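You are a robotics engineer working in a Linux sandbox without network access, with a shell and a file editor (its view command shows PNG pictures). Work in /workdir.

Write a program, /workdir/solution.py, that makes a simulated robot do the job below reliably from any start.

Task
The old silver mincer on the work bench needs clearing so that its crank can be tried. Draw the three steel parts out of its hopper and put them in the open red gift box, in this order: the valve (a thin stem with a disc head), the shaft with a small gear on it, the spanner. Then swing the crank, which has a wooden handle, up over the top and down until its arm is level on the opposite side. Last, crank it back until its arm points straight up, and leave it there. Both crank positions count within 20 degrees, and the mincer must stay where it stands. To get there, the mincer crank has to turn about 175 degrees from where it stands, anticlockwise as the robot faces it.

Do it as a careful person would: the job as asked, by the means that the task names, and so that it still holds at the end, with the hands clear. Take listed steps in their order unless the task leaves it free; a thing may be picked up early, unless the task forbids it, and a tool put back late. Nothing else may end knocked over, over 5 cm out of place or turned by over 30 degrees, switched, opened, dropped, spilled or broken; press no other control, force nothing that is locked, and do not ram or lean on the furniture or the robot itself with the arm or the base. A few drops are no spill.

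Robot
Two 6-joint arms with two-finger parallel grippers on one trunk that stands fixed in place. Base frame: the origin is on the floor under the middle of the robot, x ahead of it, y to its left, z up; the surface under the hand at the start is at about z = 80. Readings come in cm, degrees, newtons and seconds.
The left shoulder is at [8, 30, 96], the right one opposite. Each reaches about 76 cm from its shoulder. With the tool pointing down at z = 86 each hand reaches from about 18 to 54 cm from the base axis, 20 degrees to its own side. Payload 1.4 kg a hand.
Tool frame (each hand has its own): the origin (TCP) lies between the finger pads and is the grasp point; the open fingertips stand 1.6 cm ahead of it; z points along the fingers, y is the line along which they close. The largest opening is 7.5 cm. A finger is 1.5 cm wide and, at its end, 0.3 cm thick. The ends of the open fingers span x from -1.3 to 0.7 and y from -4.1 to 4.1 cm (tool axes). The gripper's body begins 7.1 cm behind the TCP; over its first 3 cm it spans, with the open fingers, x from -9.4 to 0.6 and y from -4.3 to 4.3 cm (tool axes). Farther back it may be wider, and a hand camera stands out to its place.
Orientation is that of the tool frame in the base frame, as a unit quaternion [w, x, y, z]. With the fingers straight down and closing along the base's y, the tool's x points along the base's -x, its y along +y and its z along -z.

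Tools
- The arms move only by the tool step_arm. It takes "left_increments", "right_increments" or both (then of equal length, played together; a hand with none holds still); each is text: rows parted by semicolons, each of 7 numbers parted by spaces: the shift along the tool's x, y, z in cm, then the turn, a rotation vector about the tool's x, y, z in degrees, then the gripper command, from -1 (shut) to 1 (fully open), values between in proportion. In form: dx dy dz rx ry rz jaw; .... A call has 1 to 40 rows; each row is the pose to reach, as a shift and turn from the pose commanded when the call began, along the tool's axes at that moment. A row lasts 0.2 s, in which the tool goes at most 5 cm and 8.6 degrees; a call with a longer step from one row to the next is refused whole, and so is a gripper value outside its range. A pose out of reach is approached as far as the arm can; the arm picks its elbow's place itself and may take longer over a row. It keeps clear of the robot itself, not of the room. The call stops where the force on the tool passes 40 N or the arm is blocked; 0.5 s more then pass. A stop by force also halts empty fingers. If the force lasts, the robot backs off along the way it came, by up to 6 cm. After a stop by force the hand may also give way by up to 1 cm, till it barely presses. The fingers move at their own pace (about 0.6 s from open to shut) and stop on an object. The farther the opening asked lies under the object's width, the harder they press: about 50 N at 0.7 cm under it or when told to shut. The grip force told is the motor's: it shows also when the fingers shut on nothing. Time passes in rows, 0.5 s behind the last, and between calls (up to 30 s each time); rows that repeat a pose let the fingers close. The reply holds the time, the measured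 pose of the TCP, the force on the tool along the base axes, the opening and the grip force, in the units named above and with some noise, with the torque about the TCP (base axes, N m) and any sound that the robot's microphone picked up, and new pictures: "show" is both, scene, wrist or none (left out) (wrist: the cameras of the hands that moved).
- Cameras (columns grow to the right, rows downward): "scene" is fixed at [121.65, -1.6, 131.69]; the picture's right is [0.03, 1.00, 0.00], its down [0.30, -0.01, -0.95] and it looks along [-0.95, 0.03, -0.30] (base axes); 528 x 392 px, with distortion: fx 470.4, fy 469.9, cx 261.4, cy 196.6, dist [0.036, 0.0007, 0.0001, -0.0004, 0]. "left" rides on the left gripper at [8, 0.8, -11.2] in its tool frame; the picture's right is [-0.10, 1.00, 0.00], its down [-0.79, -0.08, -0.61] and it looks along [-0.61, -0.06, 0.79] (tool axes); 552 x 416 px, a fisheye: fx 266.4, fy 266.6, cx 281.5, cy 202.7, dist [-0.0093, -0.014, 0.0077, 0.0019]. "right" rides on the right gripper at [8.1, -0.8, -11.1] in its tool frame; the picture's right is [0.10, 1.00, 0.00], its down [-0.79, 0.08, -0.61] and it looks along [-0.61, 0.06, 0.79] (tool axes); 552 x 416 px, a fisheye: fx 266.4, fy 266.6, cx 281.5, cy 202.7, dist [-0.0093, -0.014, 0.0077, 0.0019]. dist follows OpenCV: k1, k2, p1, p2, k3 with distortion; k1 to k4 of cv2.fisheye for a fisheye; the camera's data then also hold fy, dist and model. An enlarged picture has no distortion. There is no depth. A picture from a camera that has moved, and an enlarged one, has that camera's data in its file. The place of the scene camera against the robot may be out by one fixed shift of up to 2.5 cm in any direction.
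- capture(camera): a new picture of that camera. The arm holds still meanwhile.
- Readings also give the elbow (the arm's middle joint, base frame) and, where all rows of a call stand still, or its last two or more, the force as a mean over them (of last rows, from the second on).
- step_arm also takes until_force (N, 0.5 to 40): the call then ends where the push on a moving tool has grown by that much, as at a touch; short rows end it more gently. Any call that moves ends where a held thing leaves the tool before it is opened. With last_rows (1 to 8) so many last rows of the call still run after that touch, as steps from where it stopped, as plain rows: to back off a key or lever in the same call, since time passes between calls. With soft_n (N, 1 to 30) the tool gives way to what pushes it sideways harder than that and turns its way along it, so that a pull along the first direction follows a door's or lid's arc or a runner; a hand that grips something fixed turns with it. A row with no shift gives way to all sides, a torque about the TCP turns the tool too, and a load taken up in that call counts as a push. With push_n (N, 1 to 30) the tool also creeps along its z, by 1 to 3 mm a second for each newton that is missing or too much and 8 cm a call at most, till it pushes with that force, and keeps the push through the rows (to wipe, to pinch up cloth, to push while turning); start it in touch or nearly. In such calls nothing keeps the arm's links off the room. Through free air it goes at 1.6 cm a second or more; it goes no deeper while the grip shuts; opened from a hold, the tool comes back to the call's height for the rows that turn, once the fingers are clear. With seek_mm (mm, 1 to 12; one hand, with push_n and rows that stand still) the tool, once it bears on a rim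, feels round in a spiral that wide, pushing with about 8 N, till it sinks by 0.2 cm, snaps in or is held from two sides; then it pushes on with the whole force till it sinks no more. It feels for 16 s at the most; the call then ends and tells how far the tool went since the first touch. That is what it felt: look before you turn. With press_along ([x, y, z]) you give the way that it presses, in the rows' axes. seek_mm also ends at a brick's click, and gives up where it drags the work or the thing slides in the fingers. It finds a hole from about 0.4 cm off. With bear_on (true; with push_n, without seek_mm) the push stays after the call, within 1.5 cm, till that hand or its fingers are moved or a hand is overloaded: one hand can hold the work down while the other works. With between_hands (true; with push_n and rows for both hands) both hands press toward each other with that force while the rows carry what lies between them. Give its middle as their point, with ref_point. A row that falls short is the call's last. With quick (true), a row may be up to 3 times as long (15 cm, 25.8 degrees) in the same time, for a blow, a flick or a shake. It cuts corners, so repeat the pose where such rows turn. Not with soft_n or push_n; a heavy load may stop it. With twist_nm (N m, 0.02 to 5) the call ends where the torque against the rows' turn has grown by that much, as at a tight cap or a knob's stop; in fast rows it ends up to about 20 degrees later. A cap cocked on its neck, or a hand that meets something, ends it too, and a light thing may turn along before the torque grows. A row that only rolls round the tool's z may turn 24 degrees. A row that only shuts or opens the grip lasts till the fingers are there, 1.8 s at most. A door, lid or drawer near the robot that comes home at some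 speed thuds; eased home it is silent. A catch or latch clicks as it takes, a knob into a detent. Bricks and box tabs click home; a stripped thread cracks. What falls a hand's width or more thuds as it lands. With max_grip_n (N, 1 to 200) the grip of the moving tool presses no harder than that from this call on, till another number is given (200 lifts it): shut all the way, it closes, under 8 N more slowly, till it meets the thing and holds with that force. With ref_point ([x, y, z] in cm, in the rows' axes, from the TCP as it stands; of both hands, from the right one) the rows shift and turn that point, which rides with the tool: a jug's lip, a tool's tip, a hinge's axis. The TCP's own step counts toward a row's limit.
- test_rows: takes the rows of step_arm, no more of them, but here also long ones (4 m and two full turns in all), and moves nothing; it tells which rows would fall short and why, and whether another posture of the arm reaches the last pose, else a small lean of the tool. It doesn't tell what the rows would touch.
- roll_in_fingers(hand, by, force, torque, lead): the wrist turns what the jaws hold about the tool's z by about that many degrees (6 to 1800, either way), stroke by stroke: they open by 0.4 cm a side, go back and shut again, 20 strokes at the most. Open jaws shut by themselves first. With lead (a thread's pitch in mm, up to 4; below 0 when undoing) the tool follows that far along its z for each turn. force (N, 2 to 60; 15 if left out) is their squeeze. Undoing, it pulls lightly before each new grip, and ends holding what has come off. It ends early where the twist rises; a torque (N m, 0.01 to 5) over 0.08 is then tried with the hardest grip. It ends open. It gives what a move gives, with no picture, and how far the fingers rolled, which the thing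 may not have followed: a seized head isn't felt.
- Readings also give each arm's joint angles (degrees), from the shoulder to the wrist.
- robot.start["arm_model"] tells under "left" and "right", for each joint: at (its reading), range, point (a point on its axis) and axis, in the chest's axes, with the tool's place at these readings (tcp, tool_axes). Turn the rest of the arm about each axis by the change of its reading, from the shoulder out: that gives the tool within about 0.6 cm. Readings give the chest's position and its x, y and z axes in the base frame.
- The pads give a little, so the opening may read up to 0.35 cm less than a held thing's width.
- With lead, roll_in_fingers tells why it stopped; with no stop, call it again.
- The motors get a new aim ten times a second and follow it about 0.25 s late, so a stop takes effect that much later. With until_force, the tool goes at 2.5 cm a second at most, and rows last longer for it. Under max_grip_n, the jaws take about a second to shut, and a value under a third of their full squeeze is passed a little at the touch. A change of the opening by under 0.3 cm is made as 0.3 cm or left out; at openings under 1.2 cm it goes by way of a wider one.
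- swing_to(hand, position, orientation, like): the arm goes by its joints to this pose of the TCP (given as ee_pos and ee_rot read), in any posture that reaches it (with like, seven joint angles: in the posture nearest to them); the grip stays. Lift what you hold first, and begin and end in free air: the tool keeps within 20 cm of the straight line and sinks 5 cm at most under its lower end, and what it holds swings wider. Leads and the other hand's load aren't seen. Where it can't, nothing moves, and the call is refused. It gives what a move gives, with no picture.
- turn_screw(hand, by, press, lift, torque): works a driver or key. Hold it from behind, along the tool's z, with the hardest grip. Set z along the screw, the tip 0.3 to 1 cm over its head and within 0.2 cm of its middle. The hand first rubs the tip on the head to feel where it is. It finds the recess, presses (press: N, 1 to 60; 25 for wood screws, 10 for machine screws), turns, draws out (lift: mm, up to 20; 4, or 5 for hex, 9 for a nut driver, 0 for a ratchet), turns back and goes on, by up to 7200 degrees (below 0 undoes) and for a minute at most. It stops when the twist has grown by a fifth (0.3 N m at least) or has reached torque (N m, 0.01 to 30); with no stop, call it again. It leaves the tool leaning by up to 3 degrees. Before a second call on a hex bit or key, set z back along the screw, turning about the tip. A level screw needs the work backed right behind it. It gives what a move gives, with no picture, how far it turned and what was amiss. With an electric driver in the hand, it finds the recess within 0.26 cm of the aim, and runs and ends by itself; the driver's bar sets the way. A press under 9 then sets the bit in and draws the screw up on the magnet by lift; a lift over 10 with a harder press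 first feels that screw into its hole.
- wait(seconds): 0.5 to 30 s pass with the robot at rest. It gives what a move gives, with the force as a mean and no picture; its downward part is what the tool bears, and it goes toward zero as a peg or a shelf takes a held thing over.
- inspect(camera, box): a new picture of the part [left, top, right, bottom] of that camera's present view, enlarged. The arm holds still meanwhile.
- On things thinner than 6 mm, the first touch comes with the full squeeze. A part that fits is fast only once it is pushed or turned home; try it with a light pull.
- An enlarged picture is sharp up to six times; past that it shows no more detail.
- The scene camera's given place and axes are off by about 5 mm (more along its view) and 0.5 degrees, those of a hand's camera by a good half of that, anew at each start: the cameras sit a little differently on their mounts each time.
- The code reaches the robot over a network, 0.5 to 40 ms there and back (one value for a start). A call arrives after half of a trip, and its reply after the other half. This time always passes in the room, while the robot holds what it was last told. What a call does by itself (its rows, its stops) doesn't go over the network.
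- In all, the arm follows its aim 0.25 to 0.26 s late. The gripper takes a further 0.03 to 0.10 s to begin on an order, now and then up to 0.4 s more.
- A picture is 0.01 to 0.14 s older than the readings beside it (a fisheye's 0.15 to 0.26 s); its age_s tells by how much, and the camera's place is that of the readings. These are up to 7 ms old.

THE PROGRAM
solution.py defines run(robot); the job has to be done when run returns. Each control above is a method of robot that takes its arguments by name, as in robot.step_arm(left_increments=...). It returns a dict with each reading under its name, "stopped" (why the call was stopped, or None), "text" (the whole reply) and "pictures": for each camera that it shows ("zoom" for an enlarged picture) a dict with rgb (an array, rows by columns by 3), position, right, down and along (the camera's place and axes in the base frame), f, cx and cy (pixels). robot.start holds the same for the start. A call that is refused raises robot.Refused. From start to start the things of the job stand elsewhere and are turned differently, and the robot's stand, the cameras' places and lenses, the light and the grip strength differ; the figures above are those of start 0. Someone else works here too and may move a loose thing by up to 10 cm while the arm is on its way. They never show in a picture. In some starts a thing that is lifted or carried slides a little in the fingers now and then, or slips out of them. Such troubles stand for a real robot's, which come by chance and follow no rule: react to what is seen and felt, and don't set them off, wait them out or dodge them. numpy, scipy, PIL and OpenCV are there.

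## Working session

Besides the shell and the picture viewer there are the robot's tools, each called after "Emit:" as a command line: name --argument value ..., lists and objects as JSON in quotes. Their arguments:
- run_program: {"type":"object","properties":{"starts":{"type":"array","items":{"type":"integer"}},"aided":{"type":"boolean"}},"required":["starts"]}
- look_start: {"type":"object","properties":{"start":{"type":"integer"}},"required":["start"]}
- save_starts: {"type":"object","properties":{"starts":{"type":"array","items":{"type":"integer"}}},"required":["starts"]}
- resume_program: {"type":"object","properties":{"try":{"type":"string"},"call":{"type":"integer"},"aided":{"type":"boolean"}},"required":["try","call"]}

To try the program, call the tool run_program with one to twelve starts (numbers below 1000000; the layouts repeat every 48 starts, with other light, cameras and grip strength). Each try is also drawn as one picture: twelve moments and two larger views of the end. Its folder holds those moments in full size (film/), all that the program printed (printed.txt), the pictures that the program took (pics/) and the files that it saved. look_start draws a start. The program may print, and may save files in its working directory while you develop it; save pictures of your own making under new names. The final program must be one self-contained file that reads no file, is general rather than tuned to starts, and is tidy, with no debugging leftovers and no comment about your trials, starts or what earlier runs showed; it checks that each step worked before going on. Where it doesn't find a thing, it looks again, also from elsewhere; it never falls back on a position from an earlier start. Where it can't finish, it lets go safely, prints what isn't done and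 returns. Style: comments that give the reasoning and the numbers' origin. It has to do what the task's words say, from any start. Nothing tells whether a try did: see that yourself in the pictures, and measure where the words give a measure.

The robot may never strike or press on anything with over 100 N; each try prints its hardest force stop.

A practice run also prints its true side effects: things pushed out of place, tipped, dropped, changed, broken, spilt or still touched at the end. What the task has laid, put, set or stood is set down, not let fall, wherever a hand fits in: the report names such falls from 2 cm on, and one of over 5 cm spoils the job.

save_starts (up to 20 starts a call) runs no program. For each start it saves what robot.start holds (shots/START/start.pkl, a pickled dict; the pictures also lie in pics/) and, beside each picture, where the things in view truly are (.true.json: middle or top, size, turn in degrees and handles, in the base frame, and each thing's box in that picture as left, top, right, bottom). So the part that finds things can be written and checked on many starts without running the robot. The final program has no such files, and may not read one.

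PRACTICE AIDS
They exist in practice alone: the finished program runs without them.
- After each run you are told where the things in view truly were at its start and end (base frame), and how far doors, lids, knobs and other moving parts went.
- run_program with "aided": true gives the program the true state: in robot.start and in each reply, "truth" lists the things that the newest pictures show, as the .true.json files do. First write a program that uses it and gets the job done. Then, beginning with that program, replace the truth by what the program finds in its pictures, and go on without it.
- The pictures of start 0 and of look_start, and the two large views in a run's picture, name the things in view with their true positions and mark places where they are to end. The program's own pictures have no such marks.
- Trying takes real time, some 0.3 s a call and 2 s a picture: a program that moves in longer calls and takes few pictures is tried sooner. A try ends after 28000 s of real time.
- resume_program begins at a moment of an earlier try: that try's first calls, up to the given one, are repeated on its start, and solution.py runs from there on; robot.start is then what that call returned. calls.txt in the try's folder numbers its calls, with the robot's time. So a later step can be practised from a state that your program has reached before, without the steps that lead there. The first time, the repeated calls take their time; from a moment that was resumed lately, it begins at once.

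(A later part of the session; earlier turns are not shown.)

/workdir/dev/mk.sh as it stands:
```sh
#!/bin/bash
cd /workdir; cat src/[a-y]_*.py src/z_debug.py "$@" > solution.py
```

```bash
cd /workdir; cat src/g_job.py
```

```text
# ----------------------------------------------------------------------- job

TRIES = 6  # for each step
LIGHT = 12  # N: a grip that lifts the crank, yet lets its handle turn between the pads


def pinch(angle):
    """The right hand on the handle, in the mincer's frame. The box's rim may be right under the handle, so the
    fingertips end no lower than that, and come down steeply enough for the camera to clear the rim. As the handle
    rises, the hand rolls with it and tilts toward level, which keeps it in reach."""
    R = rot(X, np.interp(angle, [6, 50], [0, -30])) @ pointing(0, np.interp(angle, [-15, 6, 50], [30, 48, 66]))
    return backed(pose(apply(crank_turn(angle), [-5.5, -CRANK_RADIUS, 0]), R), 0.3)


def cage(angle):
    """The left hand's fingers to both sides of the handle, along it. Past the top the hand tilts down a little,
    or the wrist would be at its limit."""
    T = crank_turn(angle) @ pose([-6.2, -CRANK_RADIUS + 1, 0], rot(X, 90) @ pointing(0, 90))
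    return pose(T[:3, 3], rot(Y, np.interp(angle, [90, 180], [0, 17])) @ T[:3, :3])


class Job(Scene):
    """The left hand draws each part by its head, as only it can reach them all along their sockets. It gives the
    part to the right hand, which takes it by the waist and so can lay it flat in the box. Then the right hand
    lifts the crank into the left one's reach, and that one turns it."""

    def __init__(self, robot):
        super().__init__(robot)
        self.refusal = robot.Refused
        self.unsure = True  # whether everything has to be looked for anew
        self.squarely = False  # whether the part is held as the hand-over or the box needs it
        self.measured = False  # whether the right hand's hold has been measured, with no trouble since
        self.caged = False  # whether the handle is between the left fingers

    def persist(self, step):
        """Does a step; after any trouble, frees the hands, looks around and tries again. Tells whether it's done."""
        for _ in range(TRIES):
            try:
                if self.unsure:
                    self.survey()
                step()
                return True
            except (Trouble, self.refusal) as trouble:
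                print("Trouble:", trouble)
                self.unsure = True
        return False

    def survey(self):
        """Takes the hands to their places of rest, and finds the mincer, its crank and the box."""
        arms = sorted((self.left, self.right), key=lambda arm: arm.laden)
        if self.part and not arms[1].laden:
            self.track_loose(self.part, self.part_pose())  # a part that was lost doesn't go along with the hand
        self.caged = self.measured = False
        for arm in arms:
            arm.withdraw()
        if not (self.belief["mincer"].any() and self.check_mincer()):
            self.find_mincer()
        self.find_crank(self.left)
        self.left.move(self.left.rest)
        if len(self.laid) < len(PARTS):
            self.find_box()
            self.see_mincer(self.right, self.right.look(), crank=True)  # ties the right arm to the left one's findings
        self.unsure = False

    def give_up(self):
        """Lays down what a hand still carries, and takes both hands away."""
        for arm in sorted((self.left, self.right), key=lambda arm: arm.laden):
            try:
                arm.withdraw()
                if arm.laden:
                    self.set_down(arm)
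            except (Trouble, self.refusal) as trouble:
                print("Trouble:", trouble)

    # The parts

    def clear(self, part):
        """Takes a part from wherever it is into the box."""
        for _ in range(10):
            if part in self.laid:
                return
            if (self.left.laden or self.right.laden) and not self.squarely:
                self.set_down(self.left if self.left.laden else self.right)
            elif self.right.laden:
                self.lay(part)
            elif self.left.laden:
                self.hand_over(part)
            elif part in self.seats:
                self.draw(part)
            else:
                self.find_part(part)
                if part not in self.laid and part not in self.seats:
                    self.pick_up(part)
        raise Trouble("the %s can't be brought into the box" % part.name)

    def carry(self, arm, hold):
        """From now on the part goes with the hand. The pads fix it across; along and between them it may be off."""
        arm.laden, self.measured = True, False
        self.track(self.part, lambda: arm.pose, inv(hold), [0.4, 0.05, 0.3], [1, 6, 2])

    def reach_for(self, arm, grasp, opening):
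        """Brings a hand to about 9 cm before a grasp of the part. Gives that grasp in the part's frame."""
        arm.grip(opening)
        arm.follow(arm.way_back(grasp)[:5:-1])
        return inv(self.part_pose()) @ grasp

    def valve_dip(self):
        """The more the fingers dip, and come from the spanner's side by as much, the more pad is under the valve's
        thin rim: 0.8 cm with none, 1.4 cm with 20 degrees. But the arm still has to reach for the pull."""
        pulled = self.mincer() @ VALVE.seat @ pose(5 * Z)
        return next((dip for dip in (20, 15, 10, 5)
                     if self.left.slack(pulled @ pose(R=rot(Z, dip)) @ left_hold(VALVE, dip)) > 0.7), 0)

    def draw(self, part):
        """Takes a part out of the hopper: from its socket, or from where it leans if it has fallen back."""
        seat, opening = self.seats[part], part.head_width + 2.5
        in_socket = seat is part.seat  # a socket leaves its part only a little play, about its mouth
        play = np.array([[0.05, 0.1, 0.15], [2, 1, 1]]) * (1 if in_socket else 4)
        dip = self.valve_dip() if part is VALVE and in_socket else 0
        self.track(part, lambda: self.mincer() @ seat @ pose(-4 * Z), pose(4 * Z, rot(Z, dip)), *play)
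        arm, hold = self.left, left_hold(part, dip)
        if not in_socket:
            arm, grasp = hopper_grasp((self.left, self.right), part, self.part_pose(), self.obstacles(without=part))
            hold = self.reach_for(arm, grasp, opening)
        for back in (8, 2.5):
            arm.move(backed(self.part_pose() @ hold, back), within=0.3)
            self.see_seated(arm)
        arm.grip(opening)  # wide open, a finger would brush the next part
        arm.move(self.part_pose() @ hold, step=0.7, within=0.15)
        # A part that is free to turn may also end up held across a thinner side.
        if not arm.shut_on(part.head_width) and (in_socket or not 0.1 < arm.width < part.head_width):
            raise Trouble("the %s hand has missed the %s" % (arm.side, part.name))
        start, T = arm.pose, self.part_pose()
        if in_socket:
            way, forces = T[:3, 2], (2, 2, 2, 3, 3, 4, 4, 5)
        else:  # the pull may be nearly level, and 4 N of that would slide the mincer
            way, forces = way_out(arm, part, T, self.obstacles(without=part)), (1.5, 1.5, 2, 2, 2.5)
        self.ease_out(arm, way, forces)
        del self.seats[part]
        self.squarely = in_socket
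        self.carry(arm, hold)
        # It rises by its own length, to pass over the other parts. At a far mincer the hand has to tip up for that.
        top = shifted(start, 10.5 / way[2] * way)
        top = max((backed(top, back) @ pose(R=rot(Y, -tip)) for back in (0, 2, 4, 6) for tip in (0, 8, 16)),
                  key=lambda T: min(arm.slack(T), 1))
        arm.move(top, step=0.7, within=1.5)
        self.belief.loosen("mincer", [0.2, 0.2, 0, 1])
        arm.move(backed(top, 8))

    def ease_out(self, arm, way, forces):
        """Pulls with one force after another until the part has left its socket, which is under 3 cm deep. A part
        wedges under a side load of over a seventh of the pull, so the pull is kept straight."""
        start, risen = arm.pose, 0
        for force in forces:
            arm.pull([shifted(start, (risen + by) * way) for by in np.arange(0, 1.6, 0.25)], force)
            risen = (arm.pose[:3, 3] - start[:3, 3]) @ way
            if risen > 3.7:
                return
        arm.send([arm.joints])  # no more pull, or the hand would spring up as it lets go
        raise Trouble("the %s sticks in the hopper" % self.part.name)

    def laying(self, part, held, width):
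        rods = mincer_rods(self.mincer(), self.angle())
        return Laying(self.right, part, held, width + 1, self.box(), self.laid.values(), rods).best()

    def choose_hold(self, part):
        """The right hand's hold on the part, and the width there. By the waist, the part is laid flat. Where the
        handle stands over the box and leaves too little room for that, it goes in head first, held by its tail."""
        best, worth = None, -np.inf
        holds = (right_hold(part.waist_at, LEAD), part.waist_width), (right_hold(-4.2, 55), part.tail_width)
        for hold, width in holds:
            merit = self.laying(part, inv(hold), width)[1]
            if merit > worth:
                best, worth = (hold, width), merit
            if worth > 0.6:
                break
        if best is None:
            raise Trouble("there is no way into the box for the " + part.name)
        return best

    def meeting(self):
        """The right tool's pose where the hands meet: over the bench, above the crank and before the hopper."""
        return pose(apply(self.mincer(), [-8, -4, 17]), pointing(45, 90))

    def hand_over(self, part):
        left, right = self.left, self.right
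        hold, width = self.choose_hold(part)
        left.move(self.meeting() @ inv(hold) @ inv(self.nominal), within=0.6)
        self.measure_part(lambda: self.see_loose(left))
        right.grip(4.5)
        right.move(backed(self.part_pose() @ hold, 9))
        right.move(backed(self.part_pose() @ hold, 5), within=0.4)
        self.see_held(right, left)
        right.move(backed(self.part_pose() @ hold, 2.5), within=0.3)
        if not any([self.see_held(left, right), self.see_held(right, left)]):
            raise Trouble("the %s isn't seen between the hands" % part.name)
        right.move(self.part_pose() @ hold, step=0.7, within=0.15)
        if not right.shut_on(width):
            self.belief.loosen("part", [0.5, 0, 0.5, 0, 6, 0])
            raise Trouble("the right hand has missed the " + part.name)
        left.grip(part.head_width + 2.5)
        self.carry(right, hold)
        left.move(backed(left.pose, 6), step=1.5)
        left.grip(7.5)
        self.measure_in_right()

    def measure_part(self, see):
        """Finds a held part with the function see; where that fails, allows for a slide and looks again."""
        if not see():
            self.belief.loosen("part", [1, 0.1, 1, 3, 15, 3])
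            if not see():
                raise Trouble("the %s isn't seen in the hand" % self.part.name)

    def measure_in_right(self):
        """Measures how the right hand holds its part, with the left camera, which sees it from the side."""
        self.measure_part(lambda: self.see_held(self.left, self.right))
        self.measured = True
        self.left.move(shifted(self.left.pose, [-2, 10, 2]))

    def show_part(self):
        """Brings the part in the right hand before the left camera, to measure it anew."""
        self.right.move(self.meeting())
        self.left.move(backed(pose(self.part_pose()[:3, 3] + 4 * Z, pointing(-45, 90)), 8))
        self.belief.loosen("part", [0.5, 0, 0.5, 0, 8, 0])
        self.measure_in_right()

    def height(self):
        return self.right.pose[2, 3] - self.box()[2, 3]

    def on_way(self, way, height):
        """The tool's pose on a way into the box, at a height over the bench."""
        return self.box() @ tool_poses(np.array([[np.interp(height, way[:, 2], column) for column in way.T]]))[0]

    def before_way(self, way, up, back):
        top = self.on_way(way, way[-1, 2])
        return shifted(top, up * Z - back * unit((top[:3, 3] - self.right.base) * [1, 1, 0]))

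    def come_over_box(self, part):
        """Plans the way into the box and goes to just before it, until a look from there finds the box where
        the plan had it. Gives that way, or None where there is none."""
        arm = self.right
        for _ in range(5):
            box, (way, _) = self.box(), self.laying(part, inv(arm.pose) @ self.part_pose(), arm.width + 0.2)
            if way is None:
                return None
            if norm(self.before_way(way, 2, 4)[:3, 3] - arm.pose[:3, 3]) > 4:
                arm.move(self.before_way(way, 7, 7))
            arm.move(self.before_way(way, 2, 4), within=0.6)
            if not self.check_box():
                self.find_box()
            elif norm(self.box()[:3, 3] - box[:3, 3]) < 0.8:
                return way
        raise Trouble("the gift box doesn't stay in one place")

    def descend(self, way, to):
        """Goes down the way to a height, or until something holds the hand up. It goes 1.5 cm at a time, so that
        it can't press on the light box with more than a few newtons, and comes back to the way before each."""
        arm, goal = self.right, self.height()
        while goal > to:
            for _ in range(3):
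                here = self.on_way(way, self.height())
                if norm(here[:2, 3] - arm.pose[:2, 3]) > 0.3:
                    arm.move(here)
            goal = max(min(goal, self.height()) - 1.5, to)
            for _ in range(3):
                arm.move(self.on_way(way, goal), step=0.8)
                if self.height() < goal + 0.5:
                    break
            else:
                return

    def lay(self, part):
        """Lays the part in the right hand on the box's floor."""
        arm = self.right
        if not self.measured:
            self.show_part()
        way = self.come_over_box(part)
        if way is None:  # not with this hold, so the part has to be taken anew
            self.set_down(arm)
            return
        width, box, top = arm.width, self.box(), way[-1, 2]
        try:
            arm.move(self.on_way(way, top), step=2)
            self.descend(way, top - 4.5)  # to about 1 cm over the rim
            if not self.check_box() or norm(self.box()[:3, 3] - box[:3, 3]) > 1.5:
                raise Trouble("the gift box has moved")
            if self.seems_slid():
                raise Trouble("the %s may have slid in the fingers" % part.name)
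            self.descend(way, way[0, 2])
            # It may come to rest on the valve's disc, the highest thing in the box; anything higher is the rim.
            if apply(inv(self.box()) @ self.part_pose(), part.shape.corners)[:, 2].min() > BOX_FLOOR + 4:
                raise Trouble("the %s is held up over the box's floor" % part.name)
            self.laid[part] = inv(self.box()) @ self.part_pose()
            arm.grip(width + 1.2)
        finally:
            arm.follow([self.on_way(way, height) for height in [*np.arange(self.height() + 1, top, 1.2), top]])
        # The near wall or another part may hide it in the box; then the fingers tell whether it has stayed there.
        if not self.search_floor(part) and arm.shut_on(width):
            del self.laid[part]
            arm.laden = True
            raise Trouble("the %s has come up with the fingers" % part.name)
        arm.move(self.before_way(way, 2, 4))
        arm.grip(7.5)
        arm.move(self.before_way(way, 8, 9))

    def pick_up(self, part):
        """Takes a part from the bench. Only with a plain grasp of the right hand does it go on to be measured."""
        obstacles = self.obstacles()
        arm, grasp, opening, held, plain = bench_grasp((self.right, self.left), part, self.part_pose(), obstacles)
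        hold = self.reach_for(arm, grasp, opening)
        for back in (7, 3):
            arm.move(backed(self.part_pose() @ hold, back), step=1.5, within=0.3)
            if not self.see_loose(arm, good=0.22):  # seen end on, the outline is a poor one
                raise Trouble("the %s isn't seen from close by" % part.name)
        arm.move(backed(self.part_pose() @ hold, 1.2), step=0.6, within=0.2)
        arm.move(backed(self.part_pose() @ hold, -0.5), step=0.6)  # the tips touch the bench with a newton or two
        by_waist = arm.shut_on(part.lying_width(self.part_pose(), part.waist_at))
        if not 0.1 < arm.width < opening - 1:
            raise Trouble("the %s hand has missed the %s" % (arm.side, part.name))
        self.carry(arm, inv(held))
        way = arm.way_back(arm.pose, self.meeting())
        self.squarely = plain and by_waist and room_for(arm, way[2:], laden_points(arm, part, held), obstacles) > 0.2
        if self.squarely:
            arm.follow(way)

    def set_down(self, arm):
        """Lays the part in a hand on the free bench before the mincer. One that is still on the bench is drawn
        there under the crank, if there is room for that."""
        plan = partial(bench_place, arm, self.part, inv(arm.pose) @ self.part_pose(), self.mincer(), self.right,
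                       self.obstacles())
        place = plan(arm.pose) if arm.pose[2, 3] < BENCH + 4 else None
        if place is not None:
            arm.follow(low_way(arm.pose, place))
        else:
            arm.withdraw()
            place = plan()
            if place is None:
                raise Trouble("there is no room on the bench for the " + self.part.name)
            arm.follow(arm.way_back(place)[:0:-1])
        arm.move(place, step=0.6, within=0.4)
        self.track_loose(self.part, self.part_pose())
        arm.grip(arm.width + 1.2)
        arm.withdraw()

    # The crank

    def swing(self, arm, hold, to):
        """Takes the hand along the crank's circle, 3 degrees a row. The crank is about where the hand gets to."""
        def hand_angle():
            _, y, z = apply(inv(self.mincer()), arm.pose[:3, 3])
            return 90 + np.degrees(np.arctan2(y, z))

        start = hand_angle()
        arm.follow([self.mincer() @ hold(angle) for angle in np.linspace(start, to, 2 + int(abs(to - start) / 3))[1:]])
        self.belief.reset("crank", hand_angle(), 3)

    def come_to_handle(self, arm, hold, backs):
        for back in backs:
            arm.move(backed(self.mincer() @ hold(self.angle()), back), within=0.4)
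            if not self.see_crank(arm, arm.look()):
                raise Trouble("the crank isn't where it was")
        arm.move(self.mincer() @ hold(self.angle()), step=1, within=0.25)
        if not arm.shut_on(HANDLE_WIDTH, LIGHT):
            raise Trouble("the %s hand has missed the handle" % arm.side)

    def lift_crank(self):
        """The right hand lifts the handle to the angle that both arms reach best. Friction holds it there."""
        left, right = self.left, self.right
        change = max(range(35, 56, 5), key=lambda angle: min(right.slack(backed(self.mincer() @ pinch(angle), 5)),
                                                             left.slack(self.mincer() @ cage(angle - 5))))
        right.grip(5.5)
        right.move(backed(self.mincer() @ pinch(self.angle()), 12))
        self.come_to_handle(right, pinch, (10, 4))
        self.swing(right, pinch, change)
        right.grip(6)
        right.move(backed(right.pose, 5), step=1.5)
        right.move(shifted(right.pose, [-7, -5, 2]))
        right.move(right.rest)
        self.find_crank(left)

    def cage_handle(self):
        """The left fingers feel for the handle and then stand 0.9 cm off it on both sides. So they turn the crank
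        but can't pull the loose mincer along where the hand strays from the circle."""
        arm = self.left
        if not self.check_mincer():
            raise Trouble("the mincer isn't where it was")
        self.find_crank(arm)
        if self.angle() < 25 or arm.slack(self.mincer() @ cage(self.angle())) < 0:
            self.lift_crank()
        self.come_to_handle(arm, cage, (9, 4))
        arm.grip(4.2)
        self.caged = True

    def push_crank(self, goal):
        """Turns the crank to an angle, with a look at least every 45 degrees."""
        if not self.caged:
            self.cage_handle()
        for _ in range(8):
            left_to_go = goal - self.angle()
            if abs(left_to_go) < 4:
                return
            # The finger that pushes stands 3 degrees behind the hand's middle.
            self.swing(self.left, cage, self.angle() + np.clip(left_to_go, -45, 45) + 3 * np.sign(left_to_go))
            if not self.see_crank(self.left, self.left.look()):
                raise Trouble("the handle has left the fingers")
        raise Trouble("the crank doesn't come to %d degrees" % goal)

    def crank_back(self):
        """Turns the crank upright, and checks from a distance that it stays so."""
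        arm = self.left
        self.push_crank(90)
        self.caged = False
        arm.grip(7.5)
        arm.move(backed(arm.pose, 9), step=1.5)
        if not self.check_mincer():
            raise Trouble("the mincer isn't where it was")
        self.find_crank(arm)
        if abs(self.angle() - 90) > 10:  # half of what the task allows
            raise Trouble("the crank hasn't stayed upright")
        arm.move(arm.rest)


def run(robot):
    job = Job(robot)
    steps = [("the %s into the gift box" % part.name, partial(job.clear, part)) for part in PARTS]
    steps += [("the crank over to level", partial(job.push_crank, 180)), ("the crank back to upright", job.crank_back)]
    for done, (_, step) in enumerate(steps):
        if not job.persist(step):
            job.give_up()
            print("Not done:", "; ".join(name for name, _ in steps[done:]))
            return
    print("Done: the three parts are in the gift box, and the crank has been over and stands upright.")
```

```bash
cd /workdir; cat dev/x_slip.py dev/x_short.py; bash dev/mk.sh dev/x_slip.py dev/x_short.py; python -c "import solution"; awk 'length>120{print FILENAME": "FNR}' src/[a-y]_*.py
```

```text
# practice fault: each part is let go once at a random moment of its carry
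_send2 = Arm.send
_F = dict(rng=None, rows={}, due={})
def send2(self, aims, **kw):
    j = _JOB[0] if _JOB else None
    if j and self.laden and j.part is not None:
        if _F['rng'] is None: _F['rng'] = np.random.default_rng(int(self.robot.start['pictures']['scene']['rgb'].astype(int).sum()) + SALT)
        n = j.part.name
        due = _F['due'].setdefault(n, int(_F['rng'].integers(1, 36))); done = _F['rows'].get(n, 0)
        _F['rows'][n] = done + len(aims)
        if done < due <= done + len(aims):
            _send2(self, aims[:due - done], **kw)
            log('FAULT drop', n, self.side, 'row', due, 'at', j.part_pose()[:3, 3])
            self.robot.step_arm(**{self.side + '_increments': '0 0 0 0 0 0 %.2f' % ((self.width + 1.5) / 3.75 - 1)})
            self.robot.wait(seconds=1)
            return _send2(self, [self.aim])
    return _send2(self, aims, **kw)
Arm.send = send2
SALT = 11

# drill: a part that is twice out of reach or not found is skipped, and the crank is left out
_clear = Job.clear
_BAD = {}
def clear2(self, part):
    try: return _clear(self, part)
    except Trouble as t:
        if "isn't found" in str(t) or 'no hand' in str(t):
            _BAD[part.name] = _BAD.get(part.name, 0) + 1
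            if _BAD[part.name] >= 2:
                log('FAULT skipped', part.name, str(t)); print('SKIPPED', part.name); self.laid[part] = pose([0, 0, -50]); self.seats.pop(part, None); return
        raise
Job.clear = clear2
Job.push_crank = lambda self, goal: None
Job.crank_back = lambda self: None
```

Emit:
run_program --starts '[37,39,41,46]' --aided true

```text
start 37: the program ran to its end; ended at 679 s after 394 calls; force stops 0; side effects: engine valve on the floor; spanner was dropped, not set down; picture: runs/044_start37/film.png
truly, at the start (base frame, cm): engine valve middle [68.3, 5.3, 97.8], turned 65.0 degrees; gift box middle [55.9, -28.2, 84.8], turned -122.0 degrees; pinion shaft middle [64.8, 1.8, 98.0], turned 65.0 degrees; old spanner middle [67.0, 5.2, 97.5], turned 65.0 degrees; mincer crank middle [57.6, -6.6, 91.9], turned to -56.8 degrees (shut 0.0, open 360.0); strap drawer middle [60.7, -30.0, 66.9], slid to 0.0 (shut 0.0, open 32.0); tag drawer middle [60.7, 20.5, 66.9], slid to 0.0 (shut 0.0, open 32.0); ribbon bracelet middle [72.5, 29.0, 81.1], turned -90.0 degrees; leather key fob middle [75.0, -25.9, 80.3], turned -90.0 degrees; mincer ornament middle [70.8, 4.9, 87.8], turned 90.0 degrees; corded bracelet middle [75.0, -44.0, 80.8], turned -90.0 degrees; sponge middle [75.0, 45.0, 81.6]; care card middle [73.5, -12.2, 80.1], turned -90.0 degrees; mincer ring nut middle [72.3, 5.1, 90.7], turned to 0.0 degrees (shut 0.0, open 120.0); leather key fob middle [81.5, -25.9, 80.3], turned -90.0 degrees; ribbon bracelet middle [82.5, -35.0, 81.2], turned -90.0 degrees
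truly, at the end (base frame, cm): gift box middle [55.8, -28.4, 84.8], turned -121.0 degrees; pinion shaft middle [56.1, -27.5, 81.6], turned 91.0 degrees; old spanner middle [60.2, 6.3, 80.2], turned 139.0 degrees; mincer crank middle [57.6, -6.6, 91.7], turned to -57.6 degrees (shut 0.0, open 360.0); ribbon bracelet middle [72.5, 29.0, 81.1], turned -90.0 degrees; mincer ornament middle [70.8, 4.9, 87.8], turned 90.0 degrees; mincer ring nut middle [72.3, 5.1, 90.7], turned to 0.0 degrees (shut 0.0, open 120.0); sponge middle [75.0, 45.0, 81.6]; tag drawer middle [60.7, 20.5, 66.9], slid to 0.0 (shut 0.0, open 32.0); box lid middle [84.2, 26.0, 83.2], turned -86.0 degrees; leather key fob middle [75.0, -25.9, 80.3], turned -90.0 degrees
truly, parts that move: mincer crank turns from 0 (shut) to 360 (open) degrees: -56.8 at the start, -57.6 to -56.8 on the way, -57.6 at the end; strap drawer slides from 0 (shut) to 320 (open) mm: 0 at the start, 0 to 0 on the way, -0 at the end; tag drawer slides from 0 (shut) to 320 (open) mm: 0 at the start, 0 to 0 on the way, 0 at the end; mincer ring nut turns from 0 (shut) to 120 (open) degrees: 0 at the start, 0 to 0 on the way, 0 at the end; brown fob rivet slides from 0 (shut) to 3 (open) mm: 0 at the start, 0 to 0 on the way, 0 at the end; brown fob key ring turns from -120 (shut) to 120 (open) degrees: -0.1 at the start, -0.1 to -0.1 on the way, -0.1 at the end; teal fob key ring turns from -120 (shut) to 120 (open) degrees: -0.1 at the start, -0.1 to -0.1 on the way, -0.1 at the end; teal fob rivet slides from 0 (shut) to 3 (open) mm: 0 at the start, 0 to 0 on the way, 0 at the end
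Trouble: the part has slipped out of the right hand
Trouble: the valve isn't found
SKIPPED valve
Trouble: the part has slipped out of the left hand
Trouble: the part has slipped out of the left hand
Trouble: the spanner lies where no hand can take it
SKIPPED spanner
Done: the three parts are in the gift box, and the crank has been over and stands upright.

start 39: the program ran to its end; ended at 1275 s after 687 calls; force stops 0; side effects: pinion shaft on the floor; picture: runs/044_start39/film.png
truly, at the start (base frame, cm): engine valve middle [73.3, 0.3, 97.8], turned 65.0 degrees; gift box middle [64.0, -38.2, 84.8], turned 47.0 degrees; pinion shaft middle [69.8, -3.2, 98.0], turned 65.0 degrees; old spanner middle [72.0, 0.2, 97.5], turned 65.0 degrees; mincer crank middle [62.6, -11.6, 91.9], turned to -56.8 degrees (shut 0.0, open 360.0); strap drawer middle [65.7, -35.0, 66.9], slid to 0.0 (shut 0.0, open 32.0); tag drawer middle [65.7, 15.5, 66.9], slid to 0.0 (shut 0.0, open 32.0); ribbon bracelet middle [77.5, 24.0, 81.1], turned -90.0 degrees; leather key fob middle [80.0, -30.9, 80.3], turned -90.0 degrees; care card middle [78.5, -17.2, 80.1], turned -90.0 degrees; sponge middle [80.0, 40.0, 81.6]; mincer ornament middle [75.8, -0.1, 87.8], turned 90.0 degrees
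truly, at the end (base frame, cm): engine valve middle [65.3, -37.1, 81.4], turned 78.0 degrees; gift box middle [64.0, -38.2, 84.8], turned 47.0 degrees; old spanner middle [74.4, 19.1, 80.2], turned 41.0 degrees; mincer crank middle [62.7, -11.7, 89.4], turned to -69.0 degrees (shut 0.0, open 360.0); ribbon bracelet middle [78.2, 26.9, 81.1], turned -99.0 degrees; corded bracelet middle [80.0, -49.0, 80.8], turned -90.0 degrees; sponge middle [80.0, 40.0, 81.6]; mincer ornament middle [75.8, -0.1, 87.8], turned 91.0 degrees; mincer ring nut middle [77.3, 0.1, 90.7], turned to 0.0 degrees (shut 0.0, open 120.0); strap drawer middle [65.7, -35.0, 66.9], slid to 0.0 (shut 0.0, open 32.0); ribbon bracelet middle [87.5, -40.0, 81.2], turned -90.0 degrees; box lid middle [89.2, 21.0, 83.2], turned -86.0 degrees
truly, parts that move: mincer crank turns from 0 (shut) to 360 (open) degrees: -56.8 at the start, -69 to -56.8 on the way, -69 at the end; strap drawer slides from 0 (shut) to 320 (open) mm: 0 at the start, 0 to 0 on the way, 0 at the end; tag drawer slides from 0 (shut) to 320 (open) mm: 0 at the start, 0 to 0 on the way, 0 at the end; mincer ring nut turns from 0 (shut) to 120 (open) degrees: 0 at the start, 0 to 0 on the way, 0 at the end; brown fob key ring turns from -120 (shut) to 120 (open) degrees: -0.1 at the start, -0.1 to -0.1 on the way, -0.1 at the end; brown fob rivet slides from 0 (shut) to 3 (open) mm: 0 at the start, 0 to 0 on the way, 0 at the end; teal fob key ring turns from -120 (shut) to 120 (open) degrees: -0.1 at the start, -0.1 to -0.1 on the way, -0.1 at the end; cash box key turns from 0 (shut) to 90 (open) degrees: -0 at the start, -0 to -0 on the way, -0 at the end
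Trouble: the part has slipped out of the left hand
Trouble: the part has slipped out of the right hand
Trouble: the shaft isn't found
SKIPPED shaft
Trouble: the part has slipped out of the left hand
Trouble: the left hand has missed the spanner
Trouble: the left hand has missed the spanner
Trouble: the spanner isn't found
SKIPPED spanner
Done: the three parts are in the gift box, and the crank has been over and stands upright.

start 41: the program ran to its end; ended at 1118 s after 641 calls; force stops 0; side effects: pinion shaft on the floor; pinion shaft was dropped, not set down; spanner was dropped, not set down; picture: runs/044_start41/film.png
truly, at the start (base frame, cm): engine valve middle [63.3, 5.3, 97.8], turned 65.0 degrees; gift box middle [49.9, -36.9, 84.8], turned -160.0 degrees; pinion shaft middle [59.8, 1.8, 98.0], turned 65.0 degrees; old spanner middle [62.0, 5.2, 97.5], turned 65.0 degrees; mincer crank middle [52.6, -6.6, 91.9], turned to -56.8 degrees (shut 0.0, open 360.0); tag drawer middle [55.7, 20.5, 66.9], slid to 0.0 (shut 0.0, open 32.0); ribbon bracelet middle [67.5, 29.0, 81.1], turned -90.0 degrees; strap drawer middle [55.7, -30.0, 66.9], slid to 0.0 (shut 0.0, open 32.0); mincer ornament middle [65.8, 4.9, 87.8], turned 90.0 degrees; sponge middle [70.0, 45.0, 81.6]; mincer ring nut middle [67.3, 5.1, 90.7], turned to 0.0 degrees (shut 0.0, open 120.0); box lid middle [79.2, 26.0, 83.2], turned -86.0 degrees; leather key fob middle [70.0, -25.9, 80.3], turned -90.0 degrees; gift box middle [79.2, 26.0, 81.6], turned -86.0 degrees; brown fob key ring middle [70.0, -21.8, 80.3], turned to -0.1 degrees (shut -120.0, open 120.0); care card middle [68.5, -12.2, 80.1], turned -90.0 degrees
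truly, at the end (base frame, cm): engine valve middle [48.6, -41.0, 81.4], turned -64.0 degrees; gift box middle [48.0, -38.8, 84.8], turned -155.0 degrees; old spanner middle [50.1, -38.1, 81.1], turned -151.0 degrees; mincer crank middle [52.6, -5.9, 86.6], turned to -83.2 degrees (shut 0.0, open 360.0); mincer ornament middle [65.8, 4.9, 87.8], turned 90.0 degrees; mincer ring nut middle [67.3, 5.1, 90.7], turned to 0.0 degrees (shut 0.0, open 120.0); corded bracelet middle [70.0, -44.0, 80.8], turned -90.0 degrees; brown fob rivet middle [70.0, -24.5, 81.0], slid to 0.0 (shut 0.0, open 0.3); leather key fob middle [70.0, -25.9, 80.3], turned -90.0 degrees; brown fob key ring middle [70.0, -21.8, 80.3], turned to -0.1 degrees (shut -120.0, open 120.0); strap drawer middle [55.7, -30.0, 66.9], slid to 0.0 (shut 0.0, open 32.0); ribbon bracelet middle [67.5, 29.0, 81.1], turned -90.0 degrees; ribbon bracelet middle [77.5, -35.0, 81.2], turned -90.0 degrees; care card middle [68.5, -12.2, 80.1], turned -90.0 degrees
truly, parts that move: mincer crank turns from 0 (shut) to 360 (open) degrees: -56.8 at the start, -83.2 to -56.8 on the way, -83.2 at the end; tag drawer slides from 0 (shut) to 320 (open) mm: 0 at the start, 0 to 0 on the way, 0 at the end; strap drawer slides from 0 (shut) to 320 (open) mm: 0 at the start, 0 to 0 on the way, 0 at the end; mincer ring nut turns from 0 (shut) to 120 (open) degrees: 0 at the start, 0 to 0 on the way, 0 at the end; brown fob key ring turns from -120 (shut) to 120 (open) degrees: -0.1 at the start, -0.1 to -0.1 on the way, -0.1 at the end; brown fob rivet slides from 0 (shut) to 3 (open) mm: 0 at the start, 0 to 0 on the way, 0 at the end; teal fob key ring turns from -120 (shut) to 120 (open) degrees: -0.1 at the start, -0.1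 to -0.1 on the way, -0.1 at the end; teal fob rivet slides from 0 (shut) to 3 (open) mm: 0 at the start, 0 to 0 on the way, 0 at the end
Trouble: the part has slipped out of the right hand
Trouble: the valve isn't found
Trouble: the right hand has missed the valve
Trouble: the part has slipped out of the left hand
Trouble: the shaft isn't found
SKIPPED shaft
Trouble: the part has slipped out of the left hand
Done: the three parts are in the gift box, and the crank has been over and stands upright.

start 46: the program ran to its end; ended at 547 s after 339 calls; force stops 0; side effects: none; picture: runs/044_start46/film.png
truly, at the start (base frame, cm): engine valve middle [73.3, 0.3, 97.8], turned 65.0 degrees; gift box middle [59.6, -41.8, 84.8], turned -34.0 degrees; pinion shaft middle [69.8, -3.2, 98.0], turned 65.0 degrees; old spanner middle [72.0, 0.2, 97.5], turned 65.0 degrees; mincer crank middle [62.6, -11.6, 91.9], turned to -56.8 degrees (shut 0.0, open 360.0); strap drawer middle [65.7, -35.0, 66.9], slid to 0.0 (shut 0.0, open 32.0); tag drawer middle [65.7, 15.5, 66.9], slid to 0.0 (shut 0.0, open 32.0); ribbon bracelet middle [77.5, 24.0, 81.1], turned -90.0 degrees; leather key fob middle [80.0, -30.9, 80.3], turned -90.0 degrees; brown fob key ring middle [80.0, -26.8, 80.3], turned to -0.1 degrees (shut -120.0, open 120.0); care card middle [78.5, -17.2, 80.1], turned -90.0 degrees; sponge middle [80.0, 40.0, 81.6]; mincer ornament middle [75.8, -0.1, 87.8], turned 90.0 degrees
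truly, at the end (base frame, cm): engine valve middle [59.4, -40.9, 81.4], turned 47.0 degrees; gift box middle [59.6, -41.8, 84.8], turned -34.0 degrees; pinion shaft middle [59.1, -43.2, 81.6], turned -108.0 degrees; old spanner middle [61.3, -39.2, 80.6], turned 90.0 degrees; mincer crank middle [62.6, -10.7, 86.1], turned to -85.7 degrees (shut 0.0, open 360.0); ribbon bracelet middle [77.5, 24.0, 81.1], turned -90.0 degrees; sponge middle [80.0, 40.0, 81.6]; corded bracelet middle [80.0, -49.0, 80.8], turned -90.0 degrees; mincer ornament middle [75.8, -0.1, 87.8], turned 90.0 degrees; leather key fob middle [80.0, -30.9, 80.3], turned -90.0 degrees; mincer ring nut middle [77.3, 0.1, 90.7], turned to 0.0 degrees (shut 0.0, open 120.0); brown fob key ring middle [80.0, -26.8, 80.3], turned to -0.1 degrees (shut -120.0, open 120.0); strap drawer middle [65.7, -35.0, 66.9], slid to 0.0 (shut 0.0, open 32.0); ribbon bracelet middle [87.5, -40.0, 81.2], turned -90.0 degrees; box lid middle [89.2, 21.0, 83.2], turned -86.0 degrees
truly, parts that move: mincer crank turns from 0 (shut) to 360 (open) degrees: -56.8 at the start, -85.7 to -56.8 on the way, -85.7 at the end; strap drawer slides from 0 (shut) to 320 (open) mm: 0 at the start, 0 to 0 on the way, 0 at the end; tag drawer slides from 0 (shut) to 320 (open) mm: 0 at the start, 0 to 0 on the way, 0 at the end; brown fob key ring turns from -120 (shut) to 120 (open) degrees: -0.1 at the start, -0.1 to -0.1 on the way, -0.1 at the end; mincer ring nut turns from 0 (shut) to 120 (open) degrees: 0 at the start, 0 to 0 on the way, 0 at the end; brown fob rivet slides from 0 (shut) to 3 (open) mm: 0 at the start, 0 to 0 on the way, 0 at the end; teal fob rivet slides from 0 (shut) to 3 (open) mm: 0 at the start, 0 to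 0 on the way, 0 at the end; teal fob key ring turns from -120 (shut) to 120 (open) degrees: -0.1 at the start, -0.1 to -0.1 on the way, -0.1 at the end
Trouble: the part has slipped out of the right hand
Trouble: the part has slipped out of the right hand
Trouble: the part has slipped out of the right hand
Done: the three parts are in the gift box, and the crank has been over and stands upright.
```

```bash
cd /workdir; cat src/z_debug.py | cut -c1-220 | head -90; ls runs/044_start39 | head; wc -l runs/044_start39/printed.txt; ls runs/044_start39/*.txt
```

```text
# ======== development hooks (never part of the final file)
import pickle, time, os, traceback
np.set_printoptions(suppress=True, precision=2, linewidth=170)
_LOG = None; _N = [0]; _KEEP = []
def log(*a):
    global _LOG
    if _LOG is None: _LOG = open('log.txt', 'w')
    print(*a, file=_LOG, flush=True)
def overlay(view, items, flip=True):
    im = view.rgb[..., ::-1].copy()
    for shape, T, col, screens in items:
        m = Match(view, shape, T, np.zeros(3), screens, np.zeros(6)); m.sample(3)
        for u in m.trace()[1]:
            if 0 <= u[0] < im.shape[1] - 1 and 0 <= u[1] < im.shape[0] - 1: im[int(u[1] + .5), int(u[0] + .5)] = col
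    return im[::-1, ::-1].copy() if flip else im
_fit = fit
def fit(view, shape, guess, centre, doubt, screens=(), **kw):
    t = time.time(); m = _fit(view, shape, guess, centre, doubt, screens, **kw)
    names = [f.name for f in traceback.extract_stack()[:-1]]
    if names[-1] == 'score' or kw.get('finalists') == 3: return m
    who = [n for n in names if n not in ('sight', '<listcomp>', '<genexpr>', 'best_fit', '<lambda>')][-1]
    _N[0] += 1
    if who == 'search_part': log('DIST %d %.2f' % (_N[0], m.distinctness()), m.pose[:3, 3])
    log('  fit %d %s q %.2f n %d score %.0f d %s %s chi %.1f (%.1fs)' % (_N[0], who, m.quality, m.count, m.score, m.d[:3], np.degrees(m.d[3:]), m.d @ inv(doubt) @ m.d, time.time() - t))
    if SAVE and who in ('search_part', 'see_loose'): pickle.dump(dict(pose=m.pose, points=m.points, along=m.along, q=m.quality, who=who), open('m%03d.pkl' % _N[0], 'wb'))
    if SAVE:
        im = overlay(view, [(shape, m.pose, (0, 255, 0), screens)])
        cv2.putText(im, '%d %s %.2f' % (_N[0], who, m.quality), (3, 14), 0, .5, (255, 255, 0), 1); cv2.imwrite('f%03d.jpg' % _N[0], im, [1, 93])
    return m
SAVE = __name__ != 'offline'
_send, _move, _look = Arm.send, Arm.move, Arm.look
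def send(self, aims, **kw):
    try: ok = _send(self, aims, **kw)
    except Trouble as t: log('STOP', t, self.pose[:3, 3]); raise
    r = self.reply; s = self.side
    snd = [l for l in r['text'].split('\n') if 'sound' in l.lower() or 'heard' in l.lower()]
    log('    %6.1f %s n%d p %s w %.2f/%.1f g %.0f F %s lead %s %s %s' % (r['clock'], s[0], len(aims), self.pose[:3, 3], self.width, self.opening, r[s + '_grasp_force'], np.array(r[s + '_wrist_force']), self.aim - self.jo
    if not ok: log('REACH', [f.name for f in traceback.extract_stack()[-5:-1]], self.joints, [l[-70:] for l in r['text'].split('\n') if 'out of reach' in l])
    if snd: log('HEARD', snd)
    return ok
def move(self, goal, *a, **kw):
    _move(self, goal, *a, **kw); e = nudge_between(goal, self.pose, goal[:3, 3])
    log('  move', self.side, traceback.extract_stack()[-2].name, goal[:3, 3], 'err', e[:3], '%.1f' % np.degrees(norm(e[3:])), 'slack %.1f' % self.slack(goal))
def look(self, *a, **kw):
    v = _look(self, *a, **kw)
    if KEEP:
        _N[0] += 1
        who = [f.name for f in traceback.extract_stack()[:-1] if f.name != 'close_up'][-1]
        pickle.dump(dict(view={k: x for k, x in v.__dict__.items() if k not in ('maps', 'grey', 'hue')}, hand=self.pose, joints=self.joints, width=self.width, side=self.side, who=who, state=self.belief.state.copy(), trut
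    return v
KEEP = True
_TRUTH, _JOB = {}, []
_init = Job.__init__
def _job_init(self, robot):
    for n in ('capture', 'inspect'):
        def g(_f=getattr(robot, n), **kw):
            r = _f(**kw); _TRUTH.clear(); _TRUTH.update({x['name']: x for x in r.get('truth', []) if x['name'] in ('engine valve', 'pinion shaft', 'old spanner')}); return r
        try: setattr(robot, n, g)
        except Exception: pass
    _init(self, robot); _JOB.append(self)
Job.__init__ = _job_init
Arm.send, Arm.move, Arm.look = send, move, look
def _trace(name, after):
    f = getattr(Job, name)
    def g(self, *a, **kw):
        log('> ' + name, *[getattr(x, 'name', getattr(x, 'side', x if np.ndim(x) < 2 and not callable(x) else '')) for x in a])
        try: r = f(self, *a, **kw)
        except Exception as t: log('TROUBLE in', name, repr(t)); raise
        if after: log('NOTE', name, after(self, r, *a))
        return r
    setattr(Job, name, g)
_held = lambda j, arm: nudge_between(np.eye(4), inv(j.nominal) @ inv(arm.pose) @ j.part_pose(), np.zeros(3)) * [1, 1, 1, 57, 57, 57]
_where = lambda j: '%s at %s axis %s' % (j.part.name, j.part_pose()[:3, 3], j.part_pose()[:3, 2])
for _n, _a in dict(survey=lambda j, r: (j.belief['mincer'], j.angle(), j.belief['box']), draw=None, ease_out=None, hand_over=None, lay=None, pick_up=None, set_down=lambda j, r, a: _where(j), show_part=None,
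        find_part=lambda j, r, p: (_where(j), 'laid' if p in j.laid else 'seated' if p in j.seats else 'bench'), search_hopper=None, search_box_for=None, search_bench=None,
        search_floor=lambda j, r, p: (r, j.laid.get(p, np.eye(4))[:3, 3]), measure_in_right=lambda j, r: _held(j, j.right), laying=lambda j, r, *a: round(r[1], 2),
        seems_slid=lambda j, r: (round(norm(j.ends_seen[-1] - unit(min(apply(inv(j.right.pose @ j.right.mount @ j.right.lens.pose) @ j.part_pose(), [5 * Z, -5 * Z]), key=norm))), 3), r), descend=lambda j, r, way, to: rou
        find_crank=lambda j, r, a: round(j.angle(), 1), swing=lambda j, r, a, h, to: (round(to), round(j.angle(), 1)), push_crank=lambda j, r, g: round(j.angle(), 1), lift_crank=None, give_up=None).items(): _trace(_n, _a
def truth(r, name):
    for x in r.get('truth', []):
        if x['name'] == name and (name != 'gift box' or x['size'][2] > 5): return x
calls.txt
f001.jpg
f002.jpg
f004.jpg
f005.jpg
f007.jpg
f009.jpg
f011.jpg
f013.jpg
f015.jpg
10 runs/044_start39/printed.txt
runs/044_start39/calls.txt
runs/044_start39/log.txt
runs/044_start39/printed.txt
```

```bash
cd /workdir; grep -n -E "^(>|NOTE|TROUBLE|FAULT|DIST|STOP|HEARD)" runs/044_start39/log.txt | awk '/FAULT drop spanner/{p=1} p' | cut -c1-170 | head -90
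```

```text
803:FAULT drop spanner left row 5 at [ 73.56   1.74 104.41]
804:STOP the part has slipped out of the left hand [ 73.46   2.33 107.77]
805:TROUBLE in draw Trouble('the part has slipped out of the left hand')
806:> survey
815:> find_crank left
817:NOTE find_crank -7.0
824:NOTE survey (array([66.24,  0.58, 90.87,  1.28]), np.float64(-6.980325722726914), array([ 64.28, -37.56,  79.97,  46.41]))
825:> find_part spanner
826:> search_hopper spanner
829:DIST 313 0.00 [72.25 -2.03 99.21]
831:DIST 314 0.05 [71.98 -1.84 99.25]
837:DIST 317 0.07 [70.26  6.18 96.1 ]
839:DIST 318 0.08 [69.88  5.92 93.61]
843:> search_bench left [77.24  6.   80.  ] spanner
846:DIST 321 0.05 [73.12 20.13 80.88]
848:DIST 322 0.02 [74.18 18.68 80.87]
852:> search_bench right [ 77.24 -12.    80.  ] spanner
855:DIST 325 0.01 [ 80.47 -22.47  80.94]
857:DIST 326 0.01 [ 80.1  -24.06  80.88]
861:> search_bench left [59.24  6.   80.  ] spanner
864:DIST 329 0.00 [61.6  -2.42 80.92]
866:DIST 330 0.00 [61.7  -4.21 80.88]
870:> search_bench right [77.24  6.   80.  ] spanner
873:DIST 333 0.01 [74.14 17.98 80.88]
875:DIST 334 0.00 [75.74 17.27 80.91]
879:> search_bench right [ 59.24 -12.    80.  ] spanner
882:DIST 337 0.00 [61.85 -4.55 80.9 ]
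884:DIST 338 0.00 [61.84 -5.63 80.9 ]
888:> search_bench left [77.24 24.   80.  ] spanner
891:DIST 341 0.27 [74.01 19.89 80.3 ]
893:DIST 342 0.00 [71.73 22.36 80.26]
897:NOTE find_part ('spanner at [74.01 19.89 80.3 ] axis [ 0.69 -0.73 -0.01]', 'bench')
898:> pick_up spanner
915:TROUBLE in pick_up Trouble('the left hand has missed the spanner')
916:> survey
925:> find_crank left
927:NOTE find_crank -6.7
934:NOTE survey (array([66.24,  0.62, 90.88,  1.33]), np.float64(-6.739663744291242), array([ 64.01, -37.41,  79.93,  46.96]))
935:> find_part spanner
936:> search_bench left [77.24 24.   80.  ] spanner
939:DIST 357 0.27 [74.4  20.01 80.29]
941:DIST 358 0.00 [72.31 22.42 80.23]
945:NOTE find_part ('spanner at [74.4  20.01 80.29] axis [ 0.67 -0.75 -0.01]', 'bench')
946:> pick_up spanner
969:TROUBLE in pick_up Trouble('the left hand has missed the spanner')
970:> survey
980:> find_crank left
982:NOTE find_crank -6.4
989:NOTE survey (array([66.33,  0.52, 90.87,  1.24]), np.float64(-6.453058340880175), array([ 64.43, -37.51,  79.98,  47.4 ]))
990:> find_part spanner
991:> search_bench left [77.33 24.   80.  ] spanner
994:DIST 373 0.00 [72.66 22.18 80.28]
996:DIST 374 0.00 [72.38 22.49 80.28]
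1000:> search_bench left [77.33  6.   80.  ] spanner
1003:DIST 377 0.01 [88.95  1.46 80.22]
1005:DIST 378 0.01 [87.54 -0.17 80.2 ]
1009:> search_bench right [77.33 24.   80.  ] spanner
1010:> search_bench left [59.33 24.   80.  ] spanner
1013:DIST 381 0.02 [70.62 22.91 80.87]
1015:DIST 382 0.00 [72.17 21.32 80.91]
1019:> search_hopper spanner
1022:DIST 385 0.00 [71.43 -2.24 98.18]
1024:DIST 386 0.00 [71.78 -2.45 98.66]
1030:DIST 389 0.11 [67.36  6.   93.44]
1032:DIST 390 0.00 [69.04  5.79 94.6 ]
1036:> search_bench left [59.33  6.   80.  ] spanner
1039:DIST 393 0.00 [61.61 -2.25 80.93]
1041:DIST 394 0.00 [61.67 -4.56 80.91]
1045:> search_bench left [77.33 42.   80.  ] spanner
1048:DIST 397 0.02 [82.02 53.27 80.89]
1050:DIST 398 0.00 [80.47 54.47 80.84]
1054:> search_bench right [77.33  6.   80.  ] spanner
1057:DIST 401 0.02 [74.11 19.22 80.89]
1059:DIST 402 0.04 [73.87 19.17 80.87]
1063:> search_bench right [59.33 24.   80.  ] spanner
1066:DIST 405 0.00 [72.45 20.38 80.92]
1068:DIST 406 0.00 [69.84 20.43 80.84]
1072:> search_bench left [59.33 42.   80.  ] spanner
1075:DIST 409 0.04 [63.72 54.29 80.23]
1077:DIST 410 0.00 [63.58 54.26 80.21]
1081:> search_box_for spanner
1083:> search_floor spanner
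1084:DIST 413 0.15 [ 63.49 -33.37  81.19]
1086:DIST 414 0.00 [ 64.06 -32.64  81.18]
1088:NOTE search_floor (False, array([0., 0., 0.]))
1092:> search_bench right [59.33  6.   80.  ] spanner
1095:DIST 417 0.00 [62.17 -6.68 80.89]
1097:DIST 418 0.00 [62.48 -6.1  80.89]
1101:> search_bench right [ 77.33 -12.    80.  ] spanner
1104:DIST 421 0.03 [ 86.37 -22.68  80.86]
```

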